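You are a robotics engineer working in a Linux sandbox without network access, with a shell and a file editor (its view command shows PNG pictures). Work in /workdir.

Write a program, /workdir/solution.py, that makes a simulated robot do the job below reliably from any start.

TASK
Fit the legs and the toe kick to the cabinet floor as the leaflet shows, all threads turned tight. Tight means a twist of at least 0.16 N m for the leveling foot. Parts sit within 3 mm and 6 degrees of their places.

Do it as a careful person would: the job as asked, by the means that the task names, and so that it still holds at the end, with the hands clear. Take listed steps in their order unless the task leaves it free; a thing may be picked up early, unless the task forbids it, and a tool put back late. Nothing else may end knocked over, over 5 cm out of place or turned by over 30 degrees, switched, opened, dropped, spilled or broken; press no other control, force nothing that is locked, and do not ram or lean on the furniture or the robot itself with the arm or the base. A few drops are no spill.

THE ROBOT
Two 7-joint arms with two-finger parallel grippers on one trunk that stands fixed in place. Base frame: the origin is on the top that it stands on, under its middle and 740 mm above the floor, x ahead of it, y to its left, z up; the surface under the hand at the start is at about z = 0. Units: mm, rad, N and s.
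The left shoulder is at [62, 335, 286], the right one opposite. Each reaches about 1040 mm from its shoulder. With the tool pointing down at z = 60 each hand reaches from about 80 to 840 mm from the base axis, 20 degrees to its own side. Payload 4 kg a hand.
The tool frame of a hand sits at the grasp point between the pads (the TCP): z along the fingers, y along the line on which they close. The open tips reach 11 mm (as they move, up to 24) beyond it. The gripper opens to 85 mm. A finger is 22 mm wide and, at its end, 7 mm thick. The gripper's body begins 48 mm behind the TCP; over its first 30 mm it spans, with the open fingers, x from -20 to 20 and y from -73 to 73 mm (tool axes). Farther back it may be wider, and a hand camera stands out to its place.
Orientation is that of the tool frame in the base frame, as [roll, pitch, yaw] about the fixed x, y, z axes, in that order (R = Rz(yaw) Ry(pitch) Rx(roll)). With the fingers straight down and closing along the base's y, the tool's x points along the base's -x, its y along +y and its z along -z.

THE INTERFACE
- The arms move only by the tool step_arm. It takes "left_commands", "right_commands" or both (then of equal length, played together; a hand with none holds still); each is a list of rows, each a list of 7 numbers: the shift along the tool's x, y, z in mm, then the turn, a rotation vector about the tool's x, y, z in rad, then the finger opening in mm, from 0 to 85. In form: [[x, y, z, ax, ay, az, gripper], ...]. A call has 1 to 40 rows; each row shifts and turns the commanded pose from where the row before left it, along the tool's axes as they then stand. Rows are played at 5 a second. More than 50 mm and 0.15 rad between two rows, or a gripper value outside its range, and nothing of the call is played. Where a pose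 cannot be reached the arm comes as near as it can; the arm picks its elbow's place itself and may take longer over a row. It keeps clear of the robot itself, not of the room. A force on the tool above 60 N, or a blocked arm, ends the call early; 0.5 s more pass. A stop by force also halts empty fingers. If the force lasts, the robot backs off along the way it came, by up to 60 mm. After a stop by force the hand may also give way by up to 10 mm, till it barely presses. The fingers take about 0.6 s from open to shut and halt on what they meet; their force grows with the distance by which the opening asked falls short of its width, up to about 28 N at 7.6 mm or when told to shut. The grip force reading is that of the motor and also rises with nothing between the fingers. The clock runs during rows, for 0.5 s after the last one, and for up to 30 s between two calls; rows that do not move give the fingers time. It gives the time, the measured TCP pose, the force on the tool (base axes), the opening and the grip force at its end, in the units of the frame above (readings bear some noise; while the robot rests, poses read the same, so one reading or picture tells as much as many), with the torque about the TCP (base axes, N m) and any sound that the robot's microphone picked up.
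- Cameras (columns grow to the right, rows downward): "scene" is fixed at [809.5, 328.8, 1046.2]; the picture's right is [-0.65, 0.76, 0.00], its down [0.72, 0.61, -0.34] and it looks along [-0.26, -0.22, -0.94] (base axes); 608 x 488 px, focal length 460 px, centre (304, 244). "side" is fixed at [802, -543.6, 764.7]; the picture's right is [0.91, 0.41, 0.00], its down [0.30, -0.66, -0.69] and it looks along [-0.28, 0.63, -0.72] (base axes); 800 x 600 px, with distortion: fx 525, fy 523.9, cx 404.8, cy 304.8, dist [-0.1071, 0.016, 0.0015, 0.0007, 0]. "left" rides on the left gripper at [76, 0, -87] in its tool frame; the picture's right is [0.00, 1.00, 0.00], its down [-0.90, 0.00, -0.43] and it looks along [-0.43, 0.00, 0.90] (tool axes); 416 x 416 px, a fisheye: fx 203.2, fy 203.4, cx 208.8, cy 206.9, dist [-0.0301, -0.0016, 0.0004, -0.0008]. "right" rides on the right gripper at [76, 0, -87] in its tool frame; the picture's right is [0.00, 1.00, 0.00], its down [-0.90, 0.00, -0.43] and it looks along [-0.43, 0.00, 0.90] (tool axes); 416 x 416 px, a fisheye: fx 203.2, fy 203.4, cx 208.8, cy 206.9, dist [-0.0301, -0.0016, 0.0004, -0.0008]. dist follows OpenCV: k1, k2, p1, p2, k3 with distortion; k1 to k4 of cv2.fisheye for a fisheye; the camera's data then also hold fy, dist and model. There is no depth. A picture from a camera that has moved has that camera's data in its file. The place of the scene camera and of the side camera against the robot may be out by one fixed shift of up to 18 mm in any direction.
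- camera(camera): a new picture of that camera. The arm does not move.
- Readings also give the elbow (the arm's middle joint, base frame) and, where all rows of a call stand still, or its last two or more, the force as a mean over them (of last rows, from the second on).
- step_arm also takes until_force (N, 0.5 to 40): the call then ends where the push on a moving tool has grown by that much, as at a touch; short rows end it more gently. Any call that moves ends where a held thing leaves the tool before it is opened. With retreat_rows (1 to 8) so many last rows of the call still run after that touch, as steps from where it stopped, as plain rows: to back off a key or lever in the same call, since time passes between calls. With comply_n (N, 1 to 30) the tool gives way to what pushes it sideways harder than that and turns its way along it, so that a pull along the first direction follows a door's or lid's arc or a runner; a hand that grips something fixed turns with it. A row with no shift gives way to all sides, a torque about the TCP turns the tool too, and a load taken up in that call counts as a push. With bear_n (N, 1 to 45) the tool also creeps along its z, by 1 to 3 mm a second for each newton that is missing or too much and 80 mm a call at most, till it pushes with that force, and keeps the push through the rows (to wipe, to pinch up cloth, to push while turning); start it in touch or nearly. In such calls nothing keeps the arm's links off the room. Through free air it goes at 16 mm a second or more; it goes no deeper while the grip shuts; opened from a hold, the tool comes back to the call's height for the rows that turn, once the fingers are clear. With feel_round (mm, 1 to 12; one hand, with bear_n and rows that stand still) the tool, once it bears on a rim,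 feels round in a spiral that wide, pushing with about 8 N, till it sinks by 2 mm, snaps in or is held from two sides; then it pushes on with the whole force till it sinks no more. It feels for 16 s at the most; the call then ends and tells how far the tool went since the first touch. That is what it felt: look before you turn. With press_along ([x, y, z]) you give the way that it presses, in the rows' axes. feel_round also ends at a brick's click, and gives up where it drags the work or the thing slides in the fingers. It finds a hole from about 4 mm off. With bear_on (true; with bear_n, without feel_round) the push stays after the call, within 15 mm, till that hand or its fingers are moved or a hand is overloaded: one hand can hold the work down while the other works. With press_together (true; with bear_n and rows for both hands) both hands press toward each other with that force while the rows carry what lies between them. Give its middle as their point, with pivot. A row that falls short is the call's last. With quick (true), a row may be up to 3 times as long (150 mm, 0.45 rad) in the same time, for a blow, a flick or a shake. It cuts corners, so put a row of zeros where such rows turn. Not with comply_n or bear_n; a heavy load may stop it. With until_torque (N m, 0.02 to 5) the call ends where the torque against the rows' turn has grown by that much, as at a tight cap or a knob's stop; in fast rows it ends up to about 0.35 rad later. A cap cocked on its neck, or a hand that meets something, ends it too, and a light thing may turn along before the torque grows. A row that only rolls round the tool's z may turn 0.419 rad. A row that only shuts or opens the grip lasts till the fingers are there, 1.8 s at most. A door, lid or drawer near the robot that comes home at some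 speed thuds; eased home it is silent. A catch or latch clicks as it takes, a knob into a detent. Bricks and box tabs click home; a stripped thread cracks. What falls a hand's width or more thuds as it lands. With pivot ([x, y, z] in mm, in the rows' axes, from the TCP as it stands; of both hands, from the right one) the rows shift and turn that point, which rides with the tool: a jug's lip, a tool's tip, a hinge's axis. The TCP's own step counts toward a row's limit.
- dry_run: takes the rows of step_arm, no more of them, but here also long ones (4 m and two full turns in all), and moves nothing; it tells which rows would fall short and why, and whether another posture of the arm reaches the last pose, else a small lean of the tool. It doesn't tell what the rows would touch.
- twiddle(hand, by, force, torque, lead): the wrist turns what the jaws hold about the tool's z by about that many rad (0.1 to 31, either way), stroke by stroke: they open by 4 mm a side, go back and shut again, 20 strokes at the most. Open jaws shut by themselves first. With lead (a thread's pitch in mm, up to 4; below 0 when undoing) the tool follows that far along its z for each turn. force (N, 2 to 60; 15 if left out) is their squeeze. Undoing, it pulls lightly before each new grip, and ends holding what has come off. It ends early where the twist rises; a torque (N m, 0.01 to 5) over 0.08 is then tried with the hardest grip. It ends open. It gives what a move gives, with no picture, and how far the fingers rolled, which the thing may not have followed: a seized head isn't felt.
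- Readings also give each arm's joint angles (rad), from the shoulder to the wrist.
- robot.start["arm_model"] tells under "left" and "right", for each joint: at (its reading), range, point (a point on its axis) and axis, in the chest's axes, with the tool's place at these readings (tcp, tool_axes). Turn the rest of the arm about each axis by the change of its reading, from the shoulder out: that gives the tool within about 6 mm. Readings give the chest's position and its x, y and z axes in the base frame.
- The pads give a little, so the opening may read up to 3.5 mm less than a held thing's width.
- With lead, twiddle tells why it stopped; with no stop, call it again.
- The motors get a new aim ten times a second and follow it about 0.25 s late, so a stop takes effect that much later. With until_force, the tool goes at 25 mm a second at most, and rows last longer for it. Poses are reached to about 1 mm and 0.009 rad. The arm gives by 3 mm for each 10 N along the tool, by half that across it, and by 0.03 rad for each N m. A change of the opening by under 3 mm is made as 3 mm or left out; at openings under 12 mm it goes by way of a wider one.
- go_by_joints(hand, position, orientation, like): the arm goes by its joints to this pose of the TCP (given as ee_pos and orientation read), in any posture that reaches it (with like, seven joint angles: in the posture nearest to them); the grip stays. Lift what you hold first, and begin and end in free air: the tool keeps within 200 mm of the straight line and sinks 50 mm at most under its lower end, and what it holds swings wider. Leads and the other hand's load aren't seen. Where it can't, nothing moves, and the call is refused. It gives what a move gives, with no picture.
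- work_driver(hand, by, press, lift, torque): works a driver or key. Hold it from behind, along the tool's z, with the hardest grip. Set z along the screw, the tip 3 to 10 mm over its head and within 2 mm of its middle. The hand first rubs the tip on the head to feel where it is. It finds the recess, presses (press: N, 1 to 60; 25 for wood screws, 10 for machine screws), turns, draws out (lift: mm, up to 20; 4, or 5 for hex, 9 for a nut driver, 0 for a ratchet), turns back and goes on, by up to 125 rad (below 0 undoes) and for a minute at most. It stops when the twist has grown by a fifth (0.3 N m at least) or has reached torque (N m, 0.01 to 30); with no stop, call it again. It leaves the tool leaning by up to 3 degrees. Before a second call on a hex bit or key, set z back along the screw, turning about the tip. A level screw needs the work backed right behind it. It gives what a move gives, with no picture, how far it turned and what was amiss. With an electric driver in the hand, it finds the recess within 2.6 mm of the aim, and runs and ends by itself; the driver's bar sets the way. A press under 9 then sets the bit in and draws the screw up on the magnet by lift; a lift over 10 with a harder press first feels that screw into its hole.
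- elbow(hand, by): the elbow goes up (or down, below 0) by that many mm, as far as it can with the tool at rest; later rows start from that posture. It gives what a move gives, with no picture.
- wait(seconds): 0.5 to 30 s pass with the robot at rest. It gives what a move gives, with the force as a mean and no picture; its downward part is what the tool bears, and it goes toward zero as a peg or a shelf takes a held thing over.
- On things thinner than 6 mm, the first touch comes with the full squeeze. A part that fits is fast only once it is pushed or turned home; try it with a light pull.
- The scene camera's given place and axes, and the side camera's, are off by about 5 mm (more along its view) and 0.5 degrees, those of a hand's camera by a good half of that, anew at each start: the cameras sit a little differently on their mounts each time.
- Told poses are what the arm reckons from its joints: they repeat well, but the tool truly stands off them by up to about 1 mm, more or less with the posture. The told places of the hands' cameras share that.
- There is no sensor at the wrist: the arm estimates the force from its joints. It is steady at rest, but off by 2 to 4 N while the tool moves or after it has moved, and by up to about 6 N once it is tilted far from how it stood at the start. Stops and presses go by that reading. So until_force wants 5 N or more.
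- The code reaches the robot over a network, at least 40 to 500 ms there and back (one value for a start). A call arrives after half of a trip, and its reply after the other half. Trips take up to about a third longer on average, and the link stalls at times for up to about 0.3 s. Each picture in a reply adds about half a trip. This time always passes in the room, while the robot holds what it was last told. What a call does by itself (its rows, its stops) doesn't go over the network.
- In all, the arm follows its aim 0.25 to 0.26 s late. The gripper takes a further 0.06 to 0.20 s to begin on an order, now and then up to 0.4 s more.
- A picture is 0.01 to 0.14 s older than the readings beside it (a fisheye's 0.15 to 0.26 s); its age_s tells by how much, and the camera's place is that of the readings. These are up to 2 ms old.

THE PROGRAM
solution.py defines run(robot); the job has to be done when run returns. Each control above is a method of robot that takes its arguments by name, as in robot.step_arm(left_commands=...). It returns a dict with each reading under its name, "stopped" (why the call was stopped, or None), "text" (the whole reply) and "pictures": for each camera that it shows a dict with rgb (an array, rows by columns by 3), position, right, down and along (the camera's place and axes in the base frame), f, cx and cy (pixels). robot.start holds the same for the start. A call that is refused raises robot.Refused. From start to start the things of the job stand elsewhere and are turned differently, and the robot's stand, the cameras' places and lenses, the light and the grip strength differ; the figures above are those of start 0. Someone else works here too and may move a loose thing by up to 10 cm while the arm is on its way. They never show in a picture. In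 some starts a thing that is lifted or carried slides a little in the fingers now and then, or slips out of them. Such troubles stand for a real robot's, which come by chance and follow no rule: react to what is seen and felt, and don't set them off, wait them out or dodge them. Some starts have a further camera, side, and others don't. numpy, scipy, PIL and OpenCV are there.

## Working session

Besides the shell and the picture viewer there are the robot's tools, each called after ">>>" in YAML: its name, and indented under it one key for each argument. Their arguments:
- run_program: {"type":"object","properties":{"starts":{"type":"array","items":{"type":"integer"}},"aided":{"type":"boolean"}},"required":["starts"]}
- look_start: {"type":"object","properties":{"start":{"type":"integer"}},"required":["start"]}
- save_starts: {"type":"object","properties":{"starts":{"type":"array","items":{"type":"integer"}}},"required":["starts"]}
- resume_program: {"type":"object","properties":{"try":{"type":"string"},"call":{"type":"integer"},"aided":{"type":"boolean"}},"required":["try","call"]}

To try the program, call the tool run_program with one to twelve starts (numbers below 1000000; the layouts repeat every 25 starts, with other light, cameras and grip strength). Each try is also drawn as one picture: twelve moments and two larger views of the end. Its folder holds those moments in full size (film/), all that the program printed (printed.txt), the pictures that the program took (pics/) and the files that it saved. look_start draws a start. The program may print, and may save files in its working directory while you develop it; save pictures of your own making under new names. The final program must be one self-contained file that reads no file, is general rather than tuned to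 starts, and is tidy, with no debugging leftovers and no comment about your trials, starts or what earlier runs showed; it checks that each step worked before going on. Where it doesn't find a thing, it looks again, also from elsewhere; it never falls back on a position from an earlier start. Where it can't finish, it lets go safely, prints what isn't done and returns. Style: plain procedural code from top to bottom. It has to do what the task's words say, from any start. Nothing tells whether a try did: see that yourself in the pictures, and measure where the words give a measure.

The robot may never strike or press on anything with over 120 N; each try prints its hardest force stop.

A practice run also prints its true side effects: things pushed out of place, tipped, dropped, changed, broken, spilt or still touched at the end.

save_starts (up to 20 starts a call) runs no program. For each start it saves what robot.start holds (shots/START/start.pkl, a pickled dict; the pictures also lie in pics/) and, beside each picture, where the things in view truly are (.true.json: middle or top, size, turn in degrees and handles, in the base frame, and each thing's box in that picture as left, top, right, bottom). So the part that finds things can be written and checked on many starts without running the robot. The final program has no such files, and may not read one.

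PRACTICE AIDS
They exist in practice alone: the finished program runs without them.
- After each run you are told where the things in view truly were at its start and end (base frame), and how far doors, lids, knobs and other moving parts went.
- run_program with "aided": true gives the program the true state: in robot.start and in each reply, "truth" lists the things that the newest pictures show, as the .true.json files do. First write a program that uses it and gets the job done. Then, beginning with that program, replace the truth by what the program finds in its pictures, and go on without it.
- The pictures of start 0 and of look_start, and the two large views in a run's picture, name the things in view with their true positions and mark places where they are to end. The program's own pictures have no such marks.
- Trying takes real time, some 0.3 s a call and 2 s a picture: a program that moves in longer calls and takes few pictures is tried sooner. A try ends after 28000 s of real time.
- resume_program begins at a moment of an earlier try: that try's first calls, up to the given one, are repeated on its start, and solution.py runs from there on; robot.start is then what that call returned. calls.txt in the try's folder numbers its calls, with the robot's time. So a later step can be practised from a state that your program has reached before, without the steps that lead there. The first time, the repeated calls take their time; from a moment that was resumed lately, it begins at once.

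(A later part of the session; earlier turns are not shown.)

View /workdir/v.png

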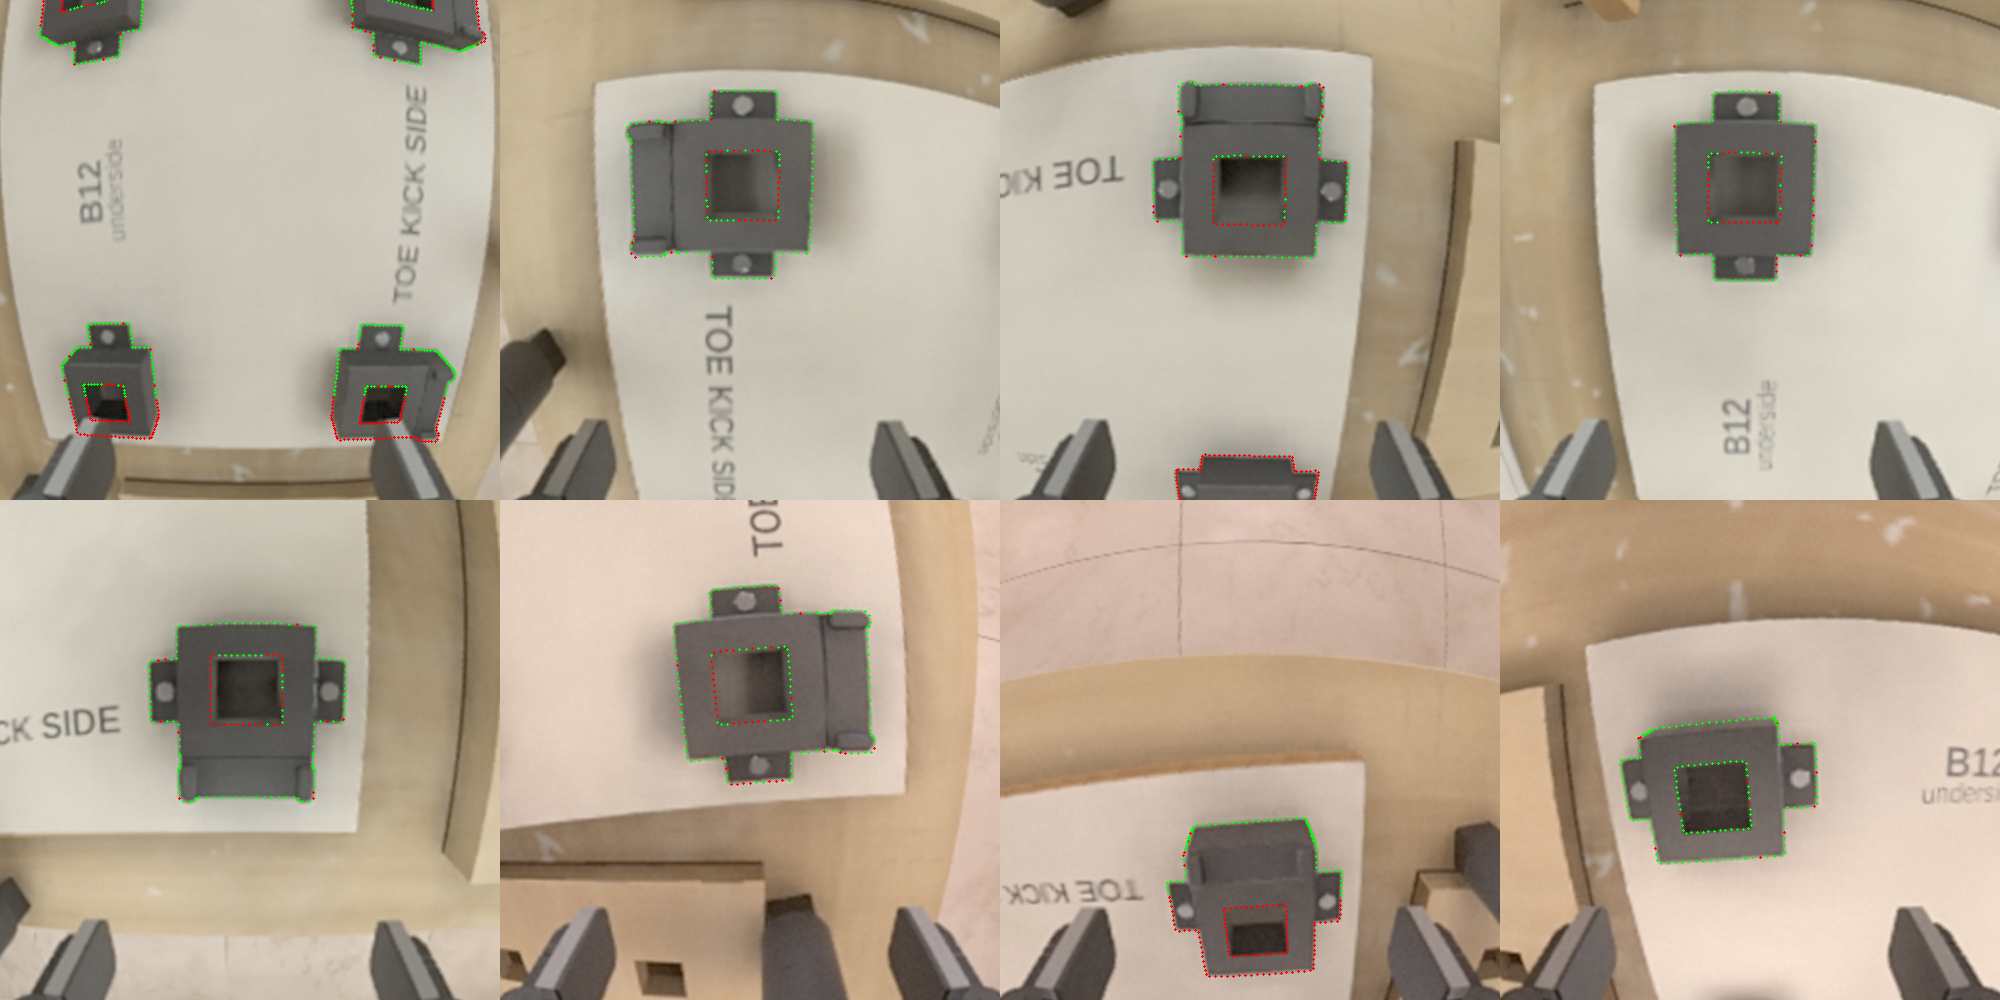

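```bash
cd /workdir; ls -la . dev src runs; cat dev/base.py
```

```text
.:
total 12268
drwxr-xr-x  8 agent agent    4096 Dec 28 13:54 .
drwxr-xr-x 22 root  root     4096 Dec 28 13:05 ..
drwxr-xr-x  2 agent agent    4096 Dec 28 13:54 dev
-rw-r--r--  1 agent agent     650 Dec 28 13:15 lst.py
-rw-r--r--  1 agent agent 5394982 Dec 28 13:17 m_scene.png
drwxr-xr-x  2 agent agent    4096 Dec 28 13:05 pics
drwxr-xr-x 11 agent agent    4096 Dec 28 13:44 runs
drwxr-xr-x 27 agent agent    4096 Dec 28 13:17 shots
-rw-r--r--  1 agent agent    7141 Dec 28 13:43 solution.py
drwxr-xr-x  2 agent agent    4096 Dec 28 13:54 src
drwxr-xr-x  3 agent agent    4096 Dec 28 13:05 start0
-rw-r--r--  1 agent agent 1915488 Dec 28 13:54 v.png
-rw-r--r--  1 agent agent 3389581 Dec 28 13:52 v2.png
-rw-r--r--  1 agent agent 1802708 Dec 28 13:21 v3.png

dev:
total 68
drwxr-xr-x 2 agent agent 4096 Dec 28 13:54 .
drwxr-xr-x 8 agent agent 4096 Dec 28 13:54 ..
-rw-r--r-- 1 agent agent 4853 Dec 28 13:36 base.py
-rw-r--r-- 1 agent agent 2005 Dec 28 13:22 cam.py
-rw-r--r-- 1 agent agent  442 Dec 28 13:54 cams.pkl
-rw-r--r-- 1 agent agent 1458 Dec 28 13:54 d1.py
-rw-r--r-- 1 agent agent 5024 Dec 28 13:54 dims.py
-rw-r--r-- 1 agent agent  874 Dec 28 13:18 e1.py
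-rw-r--r-- 1 agent agent 2035 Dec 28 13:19 e2.py
-rw-r--r-- 1 agent agent 2941 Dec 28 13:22 e3.py
-rw-r--r-- 1 agent agent 1069 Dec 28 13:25 e4.py
-rw-r--r-- 1 agent agent 4006 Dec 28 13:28 e5.py
-rw-r--r-- 1 agent agent 3066 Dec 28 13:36 e6.py
-rw-r--r-- 1 agent agent 2288 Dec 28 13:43 e7.py
-rw-r--r-- 1 agent agent  711 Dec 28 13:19 mont.py

runs:
total 44
drwxr-xr-x 11 agent agent 4096 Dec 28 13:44 .
drwxr-xr-x  8 agent agent 4096 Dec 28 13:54 ..
drwxr-xr-x  3 agent agent 4096 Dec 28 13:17 003_start3
drwxr-xr-x  4 agent agent 4096 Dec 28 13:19 004_start0
drwxr-xr-x  4 agent agent 4096 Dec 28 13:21 005_start0
drwxr-xr-x  4 agent agent 4096 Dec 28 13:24 006_start0
drwxr-xr-x  4 agent agent 4096 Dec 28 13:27 007_start2
drwxr-xr-x  4 agent agent 4096 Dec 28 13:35 008_start7
drwxr-xr-x  4 agent agent 4096 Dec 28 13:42 009_start13
drwxr-xr-x  4 agent agent 4096 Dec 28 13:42 009_start9
drwxr-xr-x  4 agent agent 4096 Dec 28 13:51 010_start13

src:
total 16
drwxr-xr-x 2 agent agent 4096 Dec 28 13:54 .
drwxr-xr-x 8 agent agent 4096 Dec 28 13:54 ..
-rw-r--r-- 1 agent agent 5579 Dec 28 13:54 a_geometry.py
import numpy as np, cv2, pickle, os
from scipy.spatial.transform import Rotation as Rot
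np.set_printoptions(precision=2,suppress=True,linewidth=160)
class G: pass
def init(robot):
    G.robot=robot; G.last=robot.start; G.grip={h:min(85,max(0,robot.start[h+'_grip_width'])) for h in('left','right')}; G.n=0
def pose(h):
    return np.array(G.last[h+'_ee_pos'],float), Rot.from_euler('xyz',G.last[h+'_orientation']).as_matrix()
def down(yaw_deg=0,pitch_deg=0,roll_deg=0):
    R0=np.diag([-1.,1,-1])
    return Rot.from_euler('z',yaw_deg,degrees=True).as_matrix()@Rot.from_euler('y',pitch_deg,degrees=True).as_matrix()@Rot.from_euler('x',roll_deg,degrees=True).as_matrix()@R0
def rows_to(p0,R0,p1,R1,grip,step=40,astep=0.14):
    rv=Rot.from_matrix(R0.T@R1).as_rotvec()
    n=int(max(1,np.ceil(np.linalg.norm(p1-p0)/step),np.ceil(np.linalg.norm(rv)/astep)))
    rows=[];R=R0
    for i in range(n):
        d=R.T@(p1-p0)/n
        rows.append([*map(float,d),*map(float,rv/n),float(grip)])
        R=R@Rot.from_rotvec(rv/n).as_matrix()
    return rows
def step(h,rows,**kw):
    G.last=G.robot.step_arm(**{h+'_commands':rows},**kw); G.grip[h]=rows[-1][6]
    return G.last
def move(h,p,R=None,grip=None,step_=40,**kw):
    p0,R0=pose(h)
    if R is None:R=R0
    if grip is None: grip=G.grip[h]
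    rows=rows_to(p0,R0,np.array(p,float),R,grip,step_)
    for i in range(0,len(rows),40):
        r=step(h,rows[i:i+40],**kw)
        if r['stopped']: print('STOP',r['stopped']);break
    return r
def snap(cam,name):
    r=G.robot.camera(camera=cam); p=r['pictures'][cam]
    pickle.dump((p,r.get('truth')),open(f'{name}.pkl','wb')); cv2.imwrite(f'{name}.png',p['rgb'][...,::-1]); return p
def truth(name,r=None):
    t=(r or G.robot.start)['truth']
    if isinstance(t,dict): t=t['things']
    return [o for o in t if o['name']==name]
def brief(r,h,tag=''):
    extra=[l for l in r['text'].split('\n') if not any(l.startswith(k) for k in('left_','right_','chest','time','left joints','right joints'))]
    print(f"[{r['time']:.1f}] {tag} p={r[h+'_ee_pos']} o={r[h+'_orientation']} F={r[h+'_force']} T={r[h+'_ft_torque']} w={r[h+'_grip_width']} j7={r[h+'_joint angles'][6]}",*extra)
def exact(h,p,R,grip=None):
    move(h,p,R,grip)
    for i in range(2):
        p0,R0=pose(h)
        e=np.linalg.norm(p0-p); a=Rot.from_matrix(R0.T@R).magnitude()
        print('   err',np.round(p0-p,1),round(a,4))
        if e<0.3 and a<0.003: break
        move(h,p,R,grip)
def dz(h,d,n=1,**kw):
    return step(h,[[0,0,d/n,0,0,0,G.grip[h]]]*n,**kw)
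def grip(h,w): return step(h,[[0,0,0,0,0,0,w]])
def show(name):
    r=G.robot.camera(camera='scene')
    print('   truth',[(o['centre'],o['yaw'],o['tilt'],o['foot_top_z']) for o in truth(name,r)], [(o['centre'],o['yaw']) for o in truth('cabinet floor',r)])
LOG=[]
def fk(h,q):
    m=G.robot.start['arm_model'][h]; R=np.eye(3); t=np.array(G.robot.start['chest position'],float); pts=[];ax=[]
    for a,p,d in zip(np.array(m['axis']),np.array(m['point']),np.array(q)-m['at']):
        a=a/np.linalg.norm(a); pts.append(R@p+t); ax.append(R@a)
        Q=Rot.from_rotvec(a*d).as_matrix(); t=t+R@(p-Q@p); R=R@Q
    return R@m['tcp']+t, R@np.array(m['tool_axes']).T, np.array(pts), np.array(ax)
def ik(h,q,p,R):
    q=np.array(q,float)
    for _ in range(8):
        p0,R0,pts,ax=fk(h,q)
        e=np.r_[(p-p0)/300,Rot.from_matrix(R@R0.T).as_rotvec()]
        if np.abs(e).max()<2e-3: break
        J=np.vstack([np.cross(ax,p0-pts).T/300,ax.T])
        q+=J.T@np.linalg.solve(J@J.T+1e-4*np.eye(6),e)
    return q
def go(h,p,R,grip=None,step_=45,**kw):
    p0,R0=pose(h); p=np.array(p,float)
    if grip is None: grip=G.grip[h]
    c=np.cross(R0[:,2],R[:,2]); s=np.linalg.norm(c); sw=c/max(s,1e-9)*np.arctan2(s,R0[:,2]@R[:,2])
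    Rs=Rot.from_rotvec(sw).as_matrix()@R0; D=Rs.T@R; roll=np.arctan2(D[1,0],D[0,0])
    q=G.last[h+'_joint angles']
    for t in np.linspace(0,1,8)[1:]: q=ik(h,q,p0+(p-p0)*t,Rot.from_rotvec(sw*t).as_matrix()@R0)
    _,Rq,_,ax=fk(h,q); sg=np.sign(ax[6]@Rq[:,2])
    j7=(q[6]+sg*roll+np.pi)%(2*np.pi)-np.pi; roll=sg*(j7-q[6])
    n=int(max(1,np.ceil(np.linalg.norm(p-p0)/step_),np.ceil(np.hypot(np.linalg.norm(sw),roll)/0.145)))
    rows=[];Rp=R0;q=G.last[h+'_joint angles']
    for i in range(1,n+1):
        Rn=Rot.from_rotvec(sw*i/n).as_matrix()@R0@Rot.from_rotvec([0,0,roll*i/n]).as_matrix()
        rows.append([*map(float,Rp.T@(p-p0)/n),*map(float,Rot.from_matrix(Rp.T@Rn).as_rotvec()),float(grip)]); Rp=Rn
        q=ik(h,q,p0+(p-p0)*i/n,Rn)
    q0=G.last[h+'_joint angles']
    for i in range(0,len(rows),40):
        r=step(h,rows[i:i+40],**kw)
        if r['stopped']: print('STOP',r['stopped']);break
    LOG.append((h,q0,p0,R0,p,R,q,r[h+'_joint angles'],r[h+'_ee_pos'],r[h+'_orientation'],r[h+'_elbow'],n,r['time'])); pickle.dump((LOG,G.robot.start['arm_model']),open('log.pkl','wb'))
    return r
```

```bash
cd /workdir; cat src/a_geometry.py; cat dev/cam.py; cat dev/dims.py; cat dev/d1.py; cat dev/e6.py
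```

```text
"""Fits the legs and the toe kick to a cabinet floor.

Order of the leaflet: four leg tubes into the sockets, two rings over the tubes of the toe kick
side, four leveling feet screwed tight, the toe kick board hooked into the rings.

Every thing is a model made of convex solids. The hand cameras find the models in their pictures;
the same models tell which grips are free. Lengths are in mm, and a pose is a 4 x 4 matrix.
"""
import itertools

import cv2
import numpy as np
from scipy import ndimage
from scipy.spatial.transform import Rotation

X, Y, Z = np.eye(3)
HANDS = ("left", "right")


# ---------------------------------------------------------------- poses

def frame(place=(0, 0, 0), turn=(0, 0, 0)):
    """The pose with this place and this rotation vector."""
    pose = np.eye(4)
    pose[:3, :3] = cv2.Rodrigues(np.array(turn, float))[0]
    pose[:3, 3] = place
    return pose


def turned(axis, degrees):
    return frame(turn=np.asarray(axis) * np.radians(degrees))


def inverse(pose):
    back = np.eye(4)
    back[:3, :3] = pose[:3, :3].T
    back[:3, 3] = -pose[:3, :3].T @ pose[:3, 3]
    return back


def apply(pose, points):
    return np.asarray(points, float) @ pose[:3, :3].T + pose[:3, 3]


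def unit(vectors):
    return vectors / (np.linalg.norm(vectors, axis=-1, keepdims=True) + 1e-12)


def rotation_vector(matrix):
    return Rotation.from_matrix(matrix[:3, :3]).as_rotvec()


def swing(start, end):
    """The rotation vector of the shortest turn from one direction to another."""
    axis = np.cross(start, end)
    if np.linalg.norm(axis) < 1e-9:
        axis = np.cross(start, X if abs(start[0]) < 0.9 else Y) * 1e-9
    return axis / np.linalg.norm(axis) * np.arctan2(np.linalg.norm(axis), start @ end)


def yaw_of(pose):
    return np.degrees(np.arctan2(pose[1, 0] - pose[0, 1], pose[0, 0] + pose[1, 1]))


def tilt_of(pose):
    return np.degrees(np.arccos(np.clip(pose[2, 2], -1, 1)))


# ---------------------------------------------------------------- models

def rectangle(x0, x1, y0, y1):
    return np.array([[x0, y0], [x1, y0], [x1, y1], [x0, y1]], float)


def circle(radius, corners=24):
    angles = np.arange(corners) * 2 * np.pi / corners
    return radius * np.stack([np.cos(angles), np.sin(angles)], 1)


def edge_samples(starts, ends, first, second, spacing):
    """Rows of: point, direction of its edge, and the two vectors that belong to that edge."""
    rows = []
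    for a, b, u, v in zip(starts, ends, first, second):
        count = int(np.linalg.norm(b - a) / spacing + 0.987)
        points = a + (np.arange(count)[:, None] + 0.5) / max(count, 1) * (b - a)
        rows.append(np.hstack([points, np.tile(np.r_[unit(b - a), u, v], (count, 1))]))
    return np.vstack(rows).reshape(-1, 4, 3)


def prism(outline, z0, z1, pose=np.eye(4), spacing=2.5):
    """A convex solid: an anticlockwise outline drawn up from z0 to z1, then put at the pose."""
    count = len(outline)
    low, high = (apply(pose, np.c_[outline, np.full(count, z)]) for z in (z0, z1))
    up = np.tile(pose[:3, 2], (count, 1))
    sides = unit(np.cross(np.roll(low, -1, 0) - low, up))
    normals = np.vstack([sides, up[0], -up[0]])
    edges = edge_samples(np.vstack([low, high, low]),
                         np.vstack([np.roll(low, -1, 0), np.roll(high, -1, 0), high]),
                         np.vstack([sides, sides, sides]),
                         np.vstack([-up, up, np.roll(sides, 1, 0)]), spacing)
    corners = np.vstack([low, high])
    return {"normals": normals, "offsets": (corners @ normals.T).max(0), "edges": edges,
            "corners": corners, "middle": corners.mean(0),
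            "radius": np.linalg.norm(corners - corners.mean(0), axis=1).max()}


def opening_rim(outline, z, pose=np.eye(4), spacing=2.0):
    """The rim of a dark opening in a face that looks along the pose's z."""
    points = apply(pose, np.c_[outline, np.full(len(outline), z)])
    ends = np.roll(points, -1, 0)
    up = np.tile(pose[:3, 2], (len(points), 1))
    return edge_samples(points, ends, up, unit(np.cross(ends - points, up)), spacing)


def model(solids, rims=()):
    return {"solids": list(solids), "edges": np.vstack([solid["edges"] for solid in solids]),
            "rims": np.vstack(list(rims) + [np.zeros((0, 4, 3))]),
            "corners": np.vstack([solid["corners"] for solid in solids])}


def distance_to(shape, pose, points):
    """How far each point lies outside the shape (at least); below zero inside it."""
    local = apply(inverse(pose), points)
    return np.min([(local @ solid["normals"].T - solid["offsets"]).max(-1)
                   for solid in shape["solids"]], axis=0)


def entry_of_rays(shape, pose, origin, ends):
    """The share of the way from origin to each end at which the ray meets the shape, or inf."""
    back = inverse(pose)
    origin = apply(back, origin)
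    rays = apply(back, ends) - origin
    squares = (rays * rays).sum(1)
    entry = np.full(len(rays), np.inf)
    for solid in shape["solids"]:
        towards = solid["middle"] - origin
        near = np.nonzero(towards @ towards - np.maximum(rays @ towards, 0) ** 2 / squares
                          < solid["radius"] ** 2)[0]
        if len(near):
            rates = rays[near] @ solid["normals"].T + 1e-12
            shares = (solid["offsets"] - solid["normals"] @ origin) / rates
            first = np.where(rates < 0, shares, 0).max(1).clip(0)
            last = np.where(rates > 0, shares, np.inf).min(1)
            entry[near] = np.minimum(entry[near], np.where(first < last, first, np.inf))
    return entry
import numpy as np, cv2, pickle
def project(p,P):
    P=np.asarray(P,float); d=P-p['position']
    x=d@p['right'];y=d@p['down'];z=d@p['along']
    fy=p.get('fy',p['f'])
    if p.get('model')=='fisheye':
        r=np.hypot(x,y)+1e-9; th=np.arctan2(r,z); k=p['dist']; t2=th*th
        td=th*(1+t2*(k[0]+t2*(k[1]+t2*(k[2]+t2*k[3]))))
        u=x/r*td; v=y/r*td
    else:
        u=x/z;v=y/z
        if 'dist' in p:
            k1,k2,p1,p2,k3=p['dist']; r2=u*u+v*v; g=1+r2*(k1+r2*(k2+r2*k3))
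            u,v=u*g+2*p1*u*v+p2*(r2+2*u*u), v*g+p1*(r2+2*v*v)+2*p2*u*v
    return np.stack([p['f']*u+p['cx'],fy*v+p['cy']],-1)
def rect(p,o,ex,ey,w,h,s):
    # picture of the plane through o (its centre), ex to the right, ey down; s px per mm
    a=(np.arange(int(w*s))+.5)/s-w/2; b=(np.arange(int(h*s))+.5)/s-h/2
    P=np.array(o,float)+a[None,:,None]*np.array(ex,float)+b[:,None,None]*np.array(ey,float)
    uv=project(p,P).astype(np.float32)
    return cv2.remap(p['rgb'],uv[...,0],uv[...,1],cv2.INTER_CUBIC)[...,::-1].copy()
def load(f):
    p=pickle.load(open(f,'rb')); return p[0] if isinstance(p,tuple) else p
def gam(im,g=0.6): return (255*(im/255.)**g).astype(np.uint8)
def grid(ims,cols):
    H=max(i.shape[0] for i in ims);W=max(i.shape[1] for i in ims)
    ims=[np.pad(i,((0,H-i.shape[0]),(0,W-i.shape[1]),(0,0))) for i in ims]
    while len(ims)%cols: ims.append(np.zeros_like(ims[0]))
    return np.vstack([np.hstack(ims[i:i+cols]) for i in range(0,len(ims),cols)])
def ruled(im,w,h,s,txt=''):
    im=gam(im).copy()
    for v in range(-int(w/2)//10*10,int(w/2)+1,10):
        x=int((v+w/2)*s); cv2.line(im,(x,0),(x,8),(0,0,255),1); cv2.putText(im,str(v),(x-8,20),0,0.35,(0,0,255),1)
        for u in range(-int(h/2)//10*10,int(h/2)+1,10):
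            cv2.circle(im,(x,int((u+h/2)*s)),1,(0,255,0),-1)
    for v in range(-int(h/2)//10*10,int(h/2)+1,10):
        y=int((v+h/2)*s); cv2.putText(im,str(v),(0,y+4),0,0.35,(0,0,255),1)
    cv2.putText(im,txt,(25,im.shape[0]-5),0,0.5,(255,0,0),1)
    return im
import sys; sys.path.insert(0,'/workdir/dev'); sys.path.insert(0,'/workdir/src')
from cam import load,gam,grid,rect,ruled
from a_geometry import *
from cam import project as proj
import pickle
np.set_printoptions(precision=2,suppress=True,linewidth=200)
def mkview(p,delta=np.eye(4),w=85):
    C=np.eye(4); C[:3,0]=p['right'];C[:3,1]=p['down'];C[:3,2]=p['along'];C[:3,3]=p['position']
    U,_,V=np.linalg.svd(C[:3,:3]); C[:3,:3]=U@V
    v=dict(p); v['told']=C; rgb=p['rgb'].astype(np.float32)
    v['f_']=cv2.GaussianBlur(rgb[...,0]*0.6+rgb[...,1]*0.4,(0,0),0.6); v['w']=w
    v['u_']=cv2.GaussianBlur(rgb[...,0]-rgb[...,2]*0.55,(0,0),0.6)
    setcam(v,delta); return v
def setcam(v,delta):
    C=v['told']@delta; v['C']=C; v['right'],v['down'],v['along'],v['position']=C[:3,0],C[:3,1],C[:3,2],C[:3,3]
def samples(shape,T,v):
    c=v['position']; E=shape['edges']; P=apply(T,E[:,0]); D=E[:,1:]@T[:3,:3].T; ray=P-c
    a=(D[:,1]*ray).sum(1); b=(D[:,2]*ray).sum(1); idx=np.nonzero(a*b<0)[0]
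    m=unit(np.cross(D[idx,0],ray[idx])); m*=np.sign((m*(D[idx,1]+D[idx,2])).sum(1))[:,None]
    ok=np.isinf(entry_of_rays(shape,T,c,P[idx]+m*0.3))&np.isinf(entry_of_rays(shape,T,c,P[idx]+m*2))
    idx=idx[ok]; m=m[ok]
    R=shape['rims']; Q=apply(T,R[:,0]); D=R[:,1:]@T[:3,:3].T; ray=Q-c
    j=np.nonzero((D[:,1]*unit(ray)).sum(1)<-0.3)[0]
    mm=unit(np.cross(D[j,0],ray[j])); mm*=np.sign((mm*D[j,2]).sum(1))[:,None]
    ok=entry_of_rays(shape,T,c,Q[j])>0.995; j=j[ok]; mm=mm[ok]
    return np.r_[idx,j+len(E)],np.vstack([m,mm])
def allpts(shape): return np.vstack([shape['edges'][:,0],shape['rims'][:,0]])
def search(v,P,m,rng,key='f_',minst=4):
    uv=proj(v,P); n=unit(proj(v,P+m*0.5)-uv); s=np.arange(-rng,rng+.01,.5)
    xy=(uv[:,None]+n[:,None]*s[None,:,None]).astype(np.float32)
    pr=cv2.remap(v[key],xy[...,0],xy[...,1],cv2.INTER_CUBIC); g=np.gradient(pr,.5,axis=1)
    k=(g*np.exp(-.5*(s/rng)**2))[:,1:-1].argmax(1)+1; i=np.arange(len(k)); a,b,c=g[i,k-1],g[i,k],g[i,k+1]
    off=s[k]+.5*np.clip(.5*(a-c)/np.minimum(a-2*b+c,-1e-6),-1,1)
    ok=(b>minst)&(b>=a)&(b>=c)&(np.hypot(uv[:,0]-208,uv[:,1]-207)<195)
    if v['w']>=70: ok&=uv[:,1]<228
    return uv+n*off[:,None],n,ok,b
def bundle(build,dims,free,obs,poses,psig,cams,csig,key='f_',rngs=(10,6,4,3,2.5,2.5),bias0=0,bsig=1):
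    # obs: (view, pose index, camera index)
    names=list(free); nd=len(names); poses=[p.copy() for p in poses]; cams=[c.copy() for c in cams]; bias=bias0
    cacc=np.zeros((len(cams),6)); pacc=np.zeros((len(poses),6)); d0=dict(dims)
    for it,rng in enumerate(rngs):
        shape=build(dims); A=allpts(shape); dA=[]
        for k in names:
            d=dict(dims); d[k]+=1e-4; dA.append((allpts(build(d))-A)/1e-4)
        N=nd+6*len(poses)+6*len(cams)+1; H=np.zeros((N,N)); g=np.zeros(N); res=[]
        for v,pi,ci in obs:
            setcam(v,cams[ci]); T=poses[pi]; idx,m=samples(shape,T,v); P=apply(T,A[idx])
            if len(P)==0: continue
            q,n,ok,st=search(v,P,m,rng,key); uv=proj(v,P); r=((q-uv)*n).sum(1)-bias
            G=np.stack([((proj(v,P+e*.01)-uv)*n).sum(1)/.01 for e in np.eye(3)],1)
            J=np.zeros((len(P),N))
            for i in range(nd): J[:,i]=(G*(dA[i][idx]@T[:3,:3].T)).sum(1)
            o=nd+6*pi; J[:,o:o+3]=G; J[:,o+3:o+6]=np.cross(P-T[:3,3],G)
            o=nd+6*len(poses)+6*ci; C=v['C']; J[:,o:o+3]=-G@C[:3,:3]; J[:,o+3:o+6]=-np.cross(P-C[:3,3],G)@C[:3,:3]; J[:,-1]=1
            w=ok/(1+(r/(rng/5))**2)*np.minimum(st/12,1); H+=J.T@(J*w[:,None]); g+=J.T@(w*r); res.append(r[ok]); v['dbg']=(uv,q,ok)
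        pri=np.r_[np.full(nd,1/(1e-3 if it<2 else 3)**2),np.tile(1/np.array(psig,float)**2,len(poses)),np.tile(1/np.array(csig,float)**2,len(cams)),1/bsig**2]
        cur=np.r_[[dims[k]-d0[k] for k in names],pacc.ravel(),cacc.ravel(),bias-bias0]
        x=np.linalg.solve(H+np.diag(pri),g-pri*cur); dims=dict(dims)
        for i,k in enumerate(names): dims[k]+=x[i]
        for i in range(len(poses)):
            d=x[nd+6*i:nd+6*i+6]; pacc[i]+=d; T=poses[i]; T[:3,:3]=frame(turn=d[3:])[:3,:3]@T[:3,:3]; T[:3,3]+=d[:3]
        for i in range(len(cams)):
            d=x[nd+6*len(poses)+6*i:][:6]; cacc[i]+=d; cams[i]=cams[i]@frame(d[:3],d[3:])
        bias+=x[-1]
    r=np.concatenate(res); sd=np.sqrt(np.diag(np.linalg.inv(H+np.diag(pri))))
    print('n',len(r),'mad',np.median(np.abs(r)).round(3),'bias',round(bias,2),{k:(round(float(dims[k]),2),round(float(sd[i]),2)) for i,k in enumerate(names)})
    for T in poses: print(' pose',T[:3,3],round(yaw_of(T),2),round(tilt_of(T),2))
    for c in cams: print(' cam',c[:3,3],np.degrees(rotation_vector(c)))
    return dims,poses,cams,bias
def draw(v,s=3,size=None):
    uv,q,ok=v['dbg']; im=cv2.resize(gam(v['rgb'][...,::-1]),None,fx=s,fy=s,interpolation=cv2.INTER_CUBIC)
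    for a,o in zip(uv,ok): cv2.circle(im,tuple(((a+.5)*s).astype(int)),1,(0,255,0) if o else (0,0,255),-1)
    if size:
        c=((np.median(uv,0))*s).astype(int).clip(size//2,416*s-size//2); im=im[c[1]-size//2:c[1]+size//2,c[0]-size//2:c[0]+size//2]
    return im
from dims import *
def floor(d):
    S=[];R=[]
    for sx in(-1,1):
        for sy in(-1,1):
            T=frame((sx*d['sx'],sy*d['sy'],0)); h=d['h']
            S.append(prism(rectangle(-h,h,-h,h),d['zp'],d['zt'],T))
            S.append(prism(rectangle(-d['tw'],d['tw'],-d['tl'],d['tl']),d['zp'],d['ztab'],T))
            R.append(opening_rim(rectangle(-d['hole'],d['hole'],-d['hole'],d['hole']),d['zt'],T))
            if sx>0:
                S.append(prism(rectangle(20.1,d['ex'],-d['ew'],d['ew']),d['zp'],d['ze'],T))
                S.append(prism(rectangle(25.1,d['cx'],d['c0'],d['c1']),30.1,d['zc'],T))
                S.append(prism(rectangle(25.1,d['cx'],-d['c1'],-d['c0']),30.1,d['zc'],T))
    return model(S,R)
d=dict(sx=72,sy=105,h=22.1,zp=16.01,zt=40.1,tw=12.1,tl=37.1,ztab=19.1,hole=11.4,ex=36.1,ew=22.1,ze=39.1,cx=37.1,c0=17.1,c1=22,zc=46)
if __name__=='__main__':
    V=[mkview(load(f'/workdir/runs/008_start7/calR{i}.pkl')) for i in range(8)]
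    V2=[mkview(load(f'/workdir/runs/005_start0/sock{i}.pkl')) for i in range(6)]
    obs=[(v,0,0) for v in V]+[(v,1,1) for v in V2]
    d,P,C,b=bundle(floor,d,[k for k in d if k not in('zc','c0')],obs,[frame((504,-25,0)),frame((521,7,0),(0,0,.07))],[20,20,.01,1e-4,1e-4,.1],[np.eye(4)]*2,[4,4,4,.01,.01,.01],rngs=(10,8,6,4,3,2.5,2.5,2.5,2.5))
    pickle.dump(C,open('/workdir/dev/cams.pkl','wb'))
    cv2.imwrite('/workdir/v.png',grid([draw(v,2)[60:560,166:666] for v in V[1:2]+V[4:]+V2[3:6]],4))
def now(name,near):
    r=G.robot.camera(camera='side')
    return min(truth(name,r),key=lambda o:np.linalg.norm(np.array(o['centre'])-near))
def pick(h,name,t,off,dzz,yawf,opening):
    for k in range(3):
        c=np.array(t['centre'])+off; yaw=yawf(t)
        if t['tilt']>10: print('tipped',t); raise SystemExit
        go(h,[c[0],c[1],190],down(yaw),opening)
        go(h,[c[0],c[1],c[2]+dzz],down(yaw))
        brief(grip(h,0),h,'grip')
        r=go(h,[c[0],c[1],230 if 'board' in name else 190],down(yaw),step_=25); brief(r,h,'lift')
        if r[h+'_grip_width']>5: return
        t=now(name,c); print('now',t)
def run(robot):
  try: job(robot)
  except SystemExit: pass
def job(robot):
    init(robot)
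    f=truth('cabinet floor')[0]; fy=f['yaw']-90; a=np.radians(fy); ex=np.array([np.cos(a),np.sin(a),0]); ey=np.array([-np.sin(a),np.cos(a),0]); fc=np.array(f['centre'])*[1,1,0]
    S=[fc+ex*x+ey*y for x,y in[(72,105),(-72,105),(72,-105),(-72,-105)]]
    go('left',[450,500,300],down(180))
    h='right'
    for t,s in zip(truth('leg tube'),S):
        pick(h,'leg tube',t,[0,0,0],35,lambda t:(t['yaw']+45)%90+135,60)
        go(h,s+[0,0,190],down(fy+180))
        go(h,s+[0,0,128],down(fy+180)); G.n+=1
        if G.n==1: snap(h,f'pre{G.n}')
        r=dz(h,32,16,until_force=6); brief(r,h,'down')
        if r[h+'_ee_pos'][2]>105: brief(dz(h,0,10,bear_n=12,feel_round=3),h,'feel')
        brief(dz(h,0,6,bear_n=[10,20,30,40][G.n-1]),h,'push')
        brief(dz(h,0,4,bear_n=1),h,'unload')
        brief(dz(h,-8,4,until_force=8),h,'pull')
        brief(dz(h,15,8,until_force=20),h,'push')
        grip(h,60)
        go(h,s+[0,0,190],down(fy+180))
    show('leg tube')
    go(h,[400,-400,250],down(180))
    h='left'
    for t,s in zip(truth('toe kick ring'),[S[2],S[0]]):
        pick(h,'toe kick ring',t,[-7.5,0,0],16,lambda t:t['yaw']+90,62)
        go(h,s+[0,0,190],down(fy+180))
        go(h,s+[0,0,142],down(fy+180)); snap(h,f'pre{G.n}'); G.n+=1
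        r=dz(h,20,10,until_force=6); brief(r,h,'down')
        if r[h+'_ee_pos'][2]>128: brief(dz(h,0,10,bear_n=10,feel_round=3),h,'feel')
        r=dz(h,pose(h)[0][2]-60,20,until_force=10); brief(r,h,'down')
        brief(dz(h,0,6,bear_n=20),h,'push')
        brief(dz(h,0,4,bear_n=1),h,'unload')
        brief(dz(h,-4,2,until_force=8),h,'pull')
        brief(dz(h,10,5,until_force=15),h,'push')
        grip(h,62)
        go(h,s+[0,0,190],down(fy+180))
    show('toe kick ring')
    for t,s in zip(truth('leveling foot'),S):
        pick(h,'leveling foot',t,[0,0,0],31,lambda t:180,70)
        go(h,s+[0,0,190],down(180))
        go(h,s+[0,0,168],down(180)); snap(h,f'pre{G.n}'); G.n+=1
        r=dz(h,34,17,until_force=6); brief(r,h,'down')
        if r[h+'_ee_pos'][2]>157: brief(dz(h,0,10,bear_n=10,feel_round=3),h,'feel')
        for k in range(3):
            G.last=r=robot.twiddle(hand=h,by=12,force=20,torque=0.25,lead=3); brief(r,h,'twiddle'); show('leveling foot')
            if 'tight' in r['text'] or r['stopped']: break
        grip(h,70)
        go(h,s+[0,0,190],pose(h)[1])
        break
```

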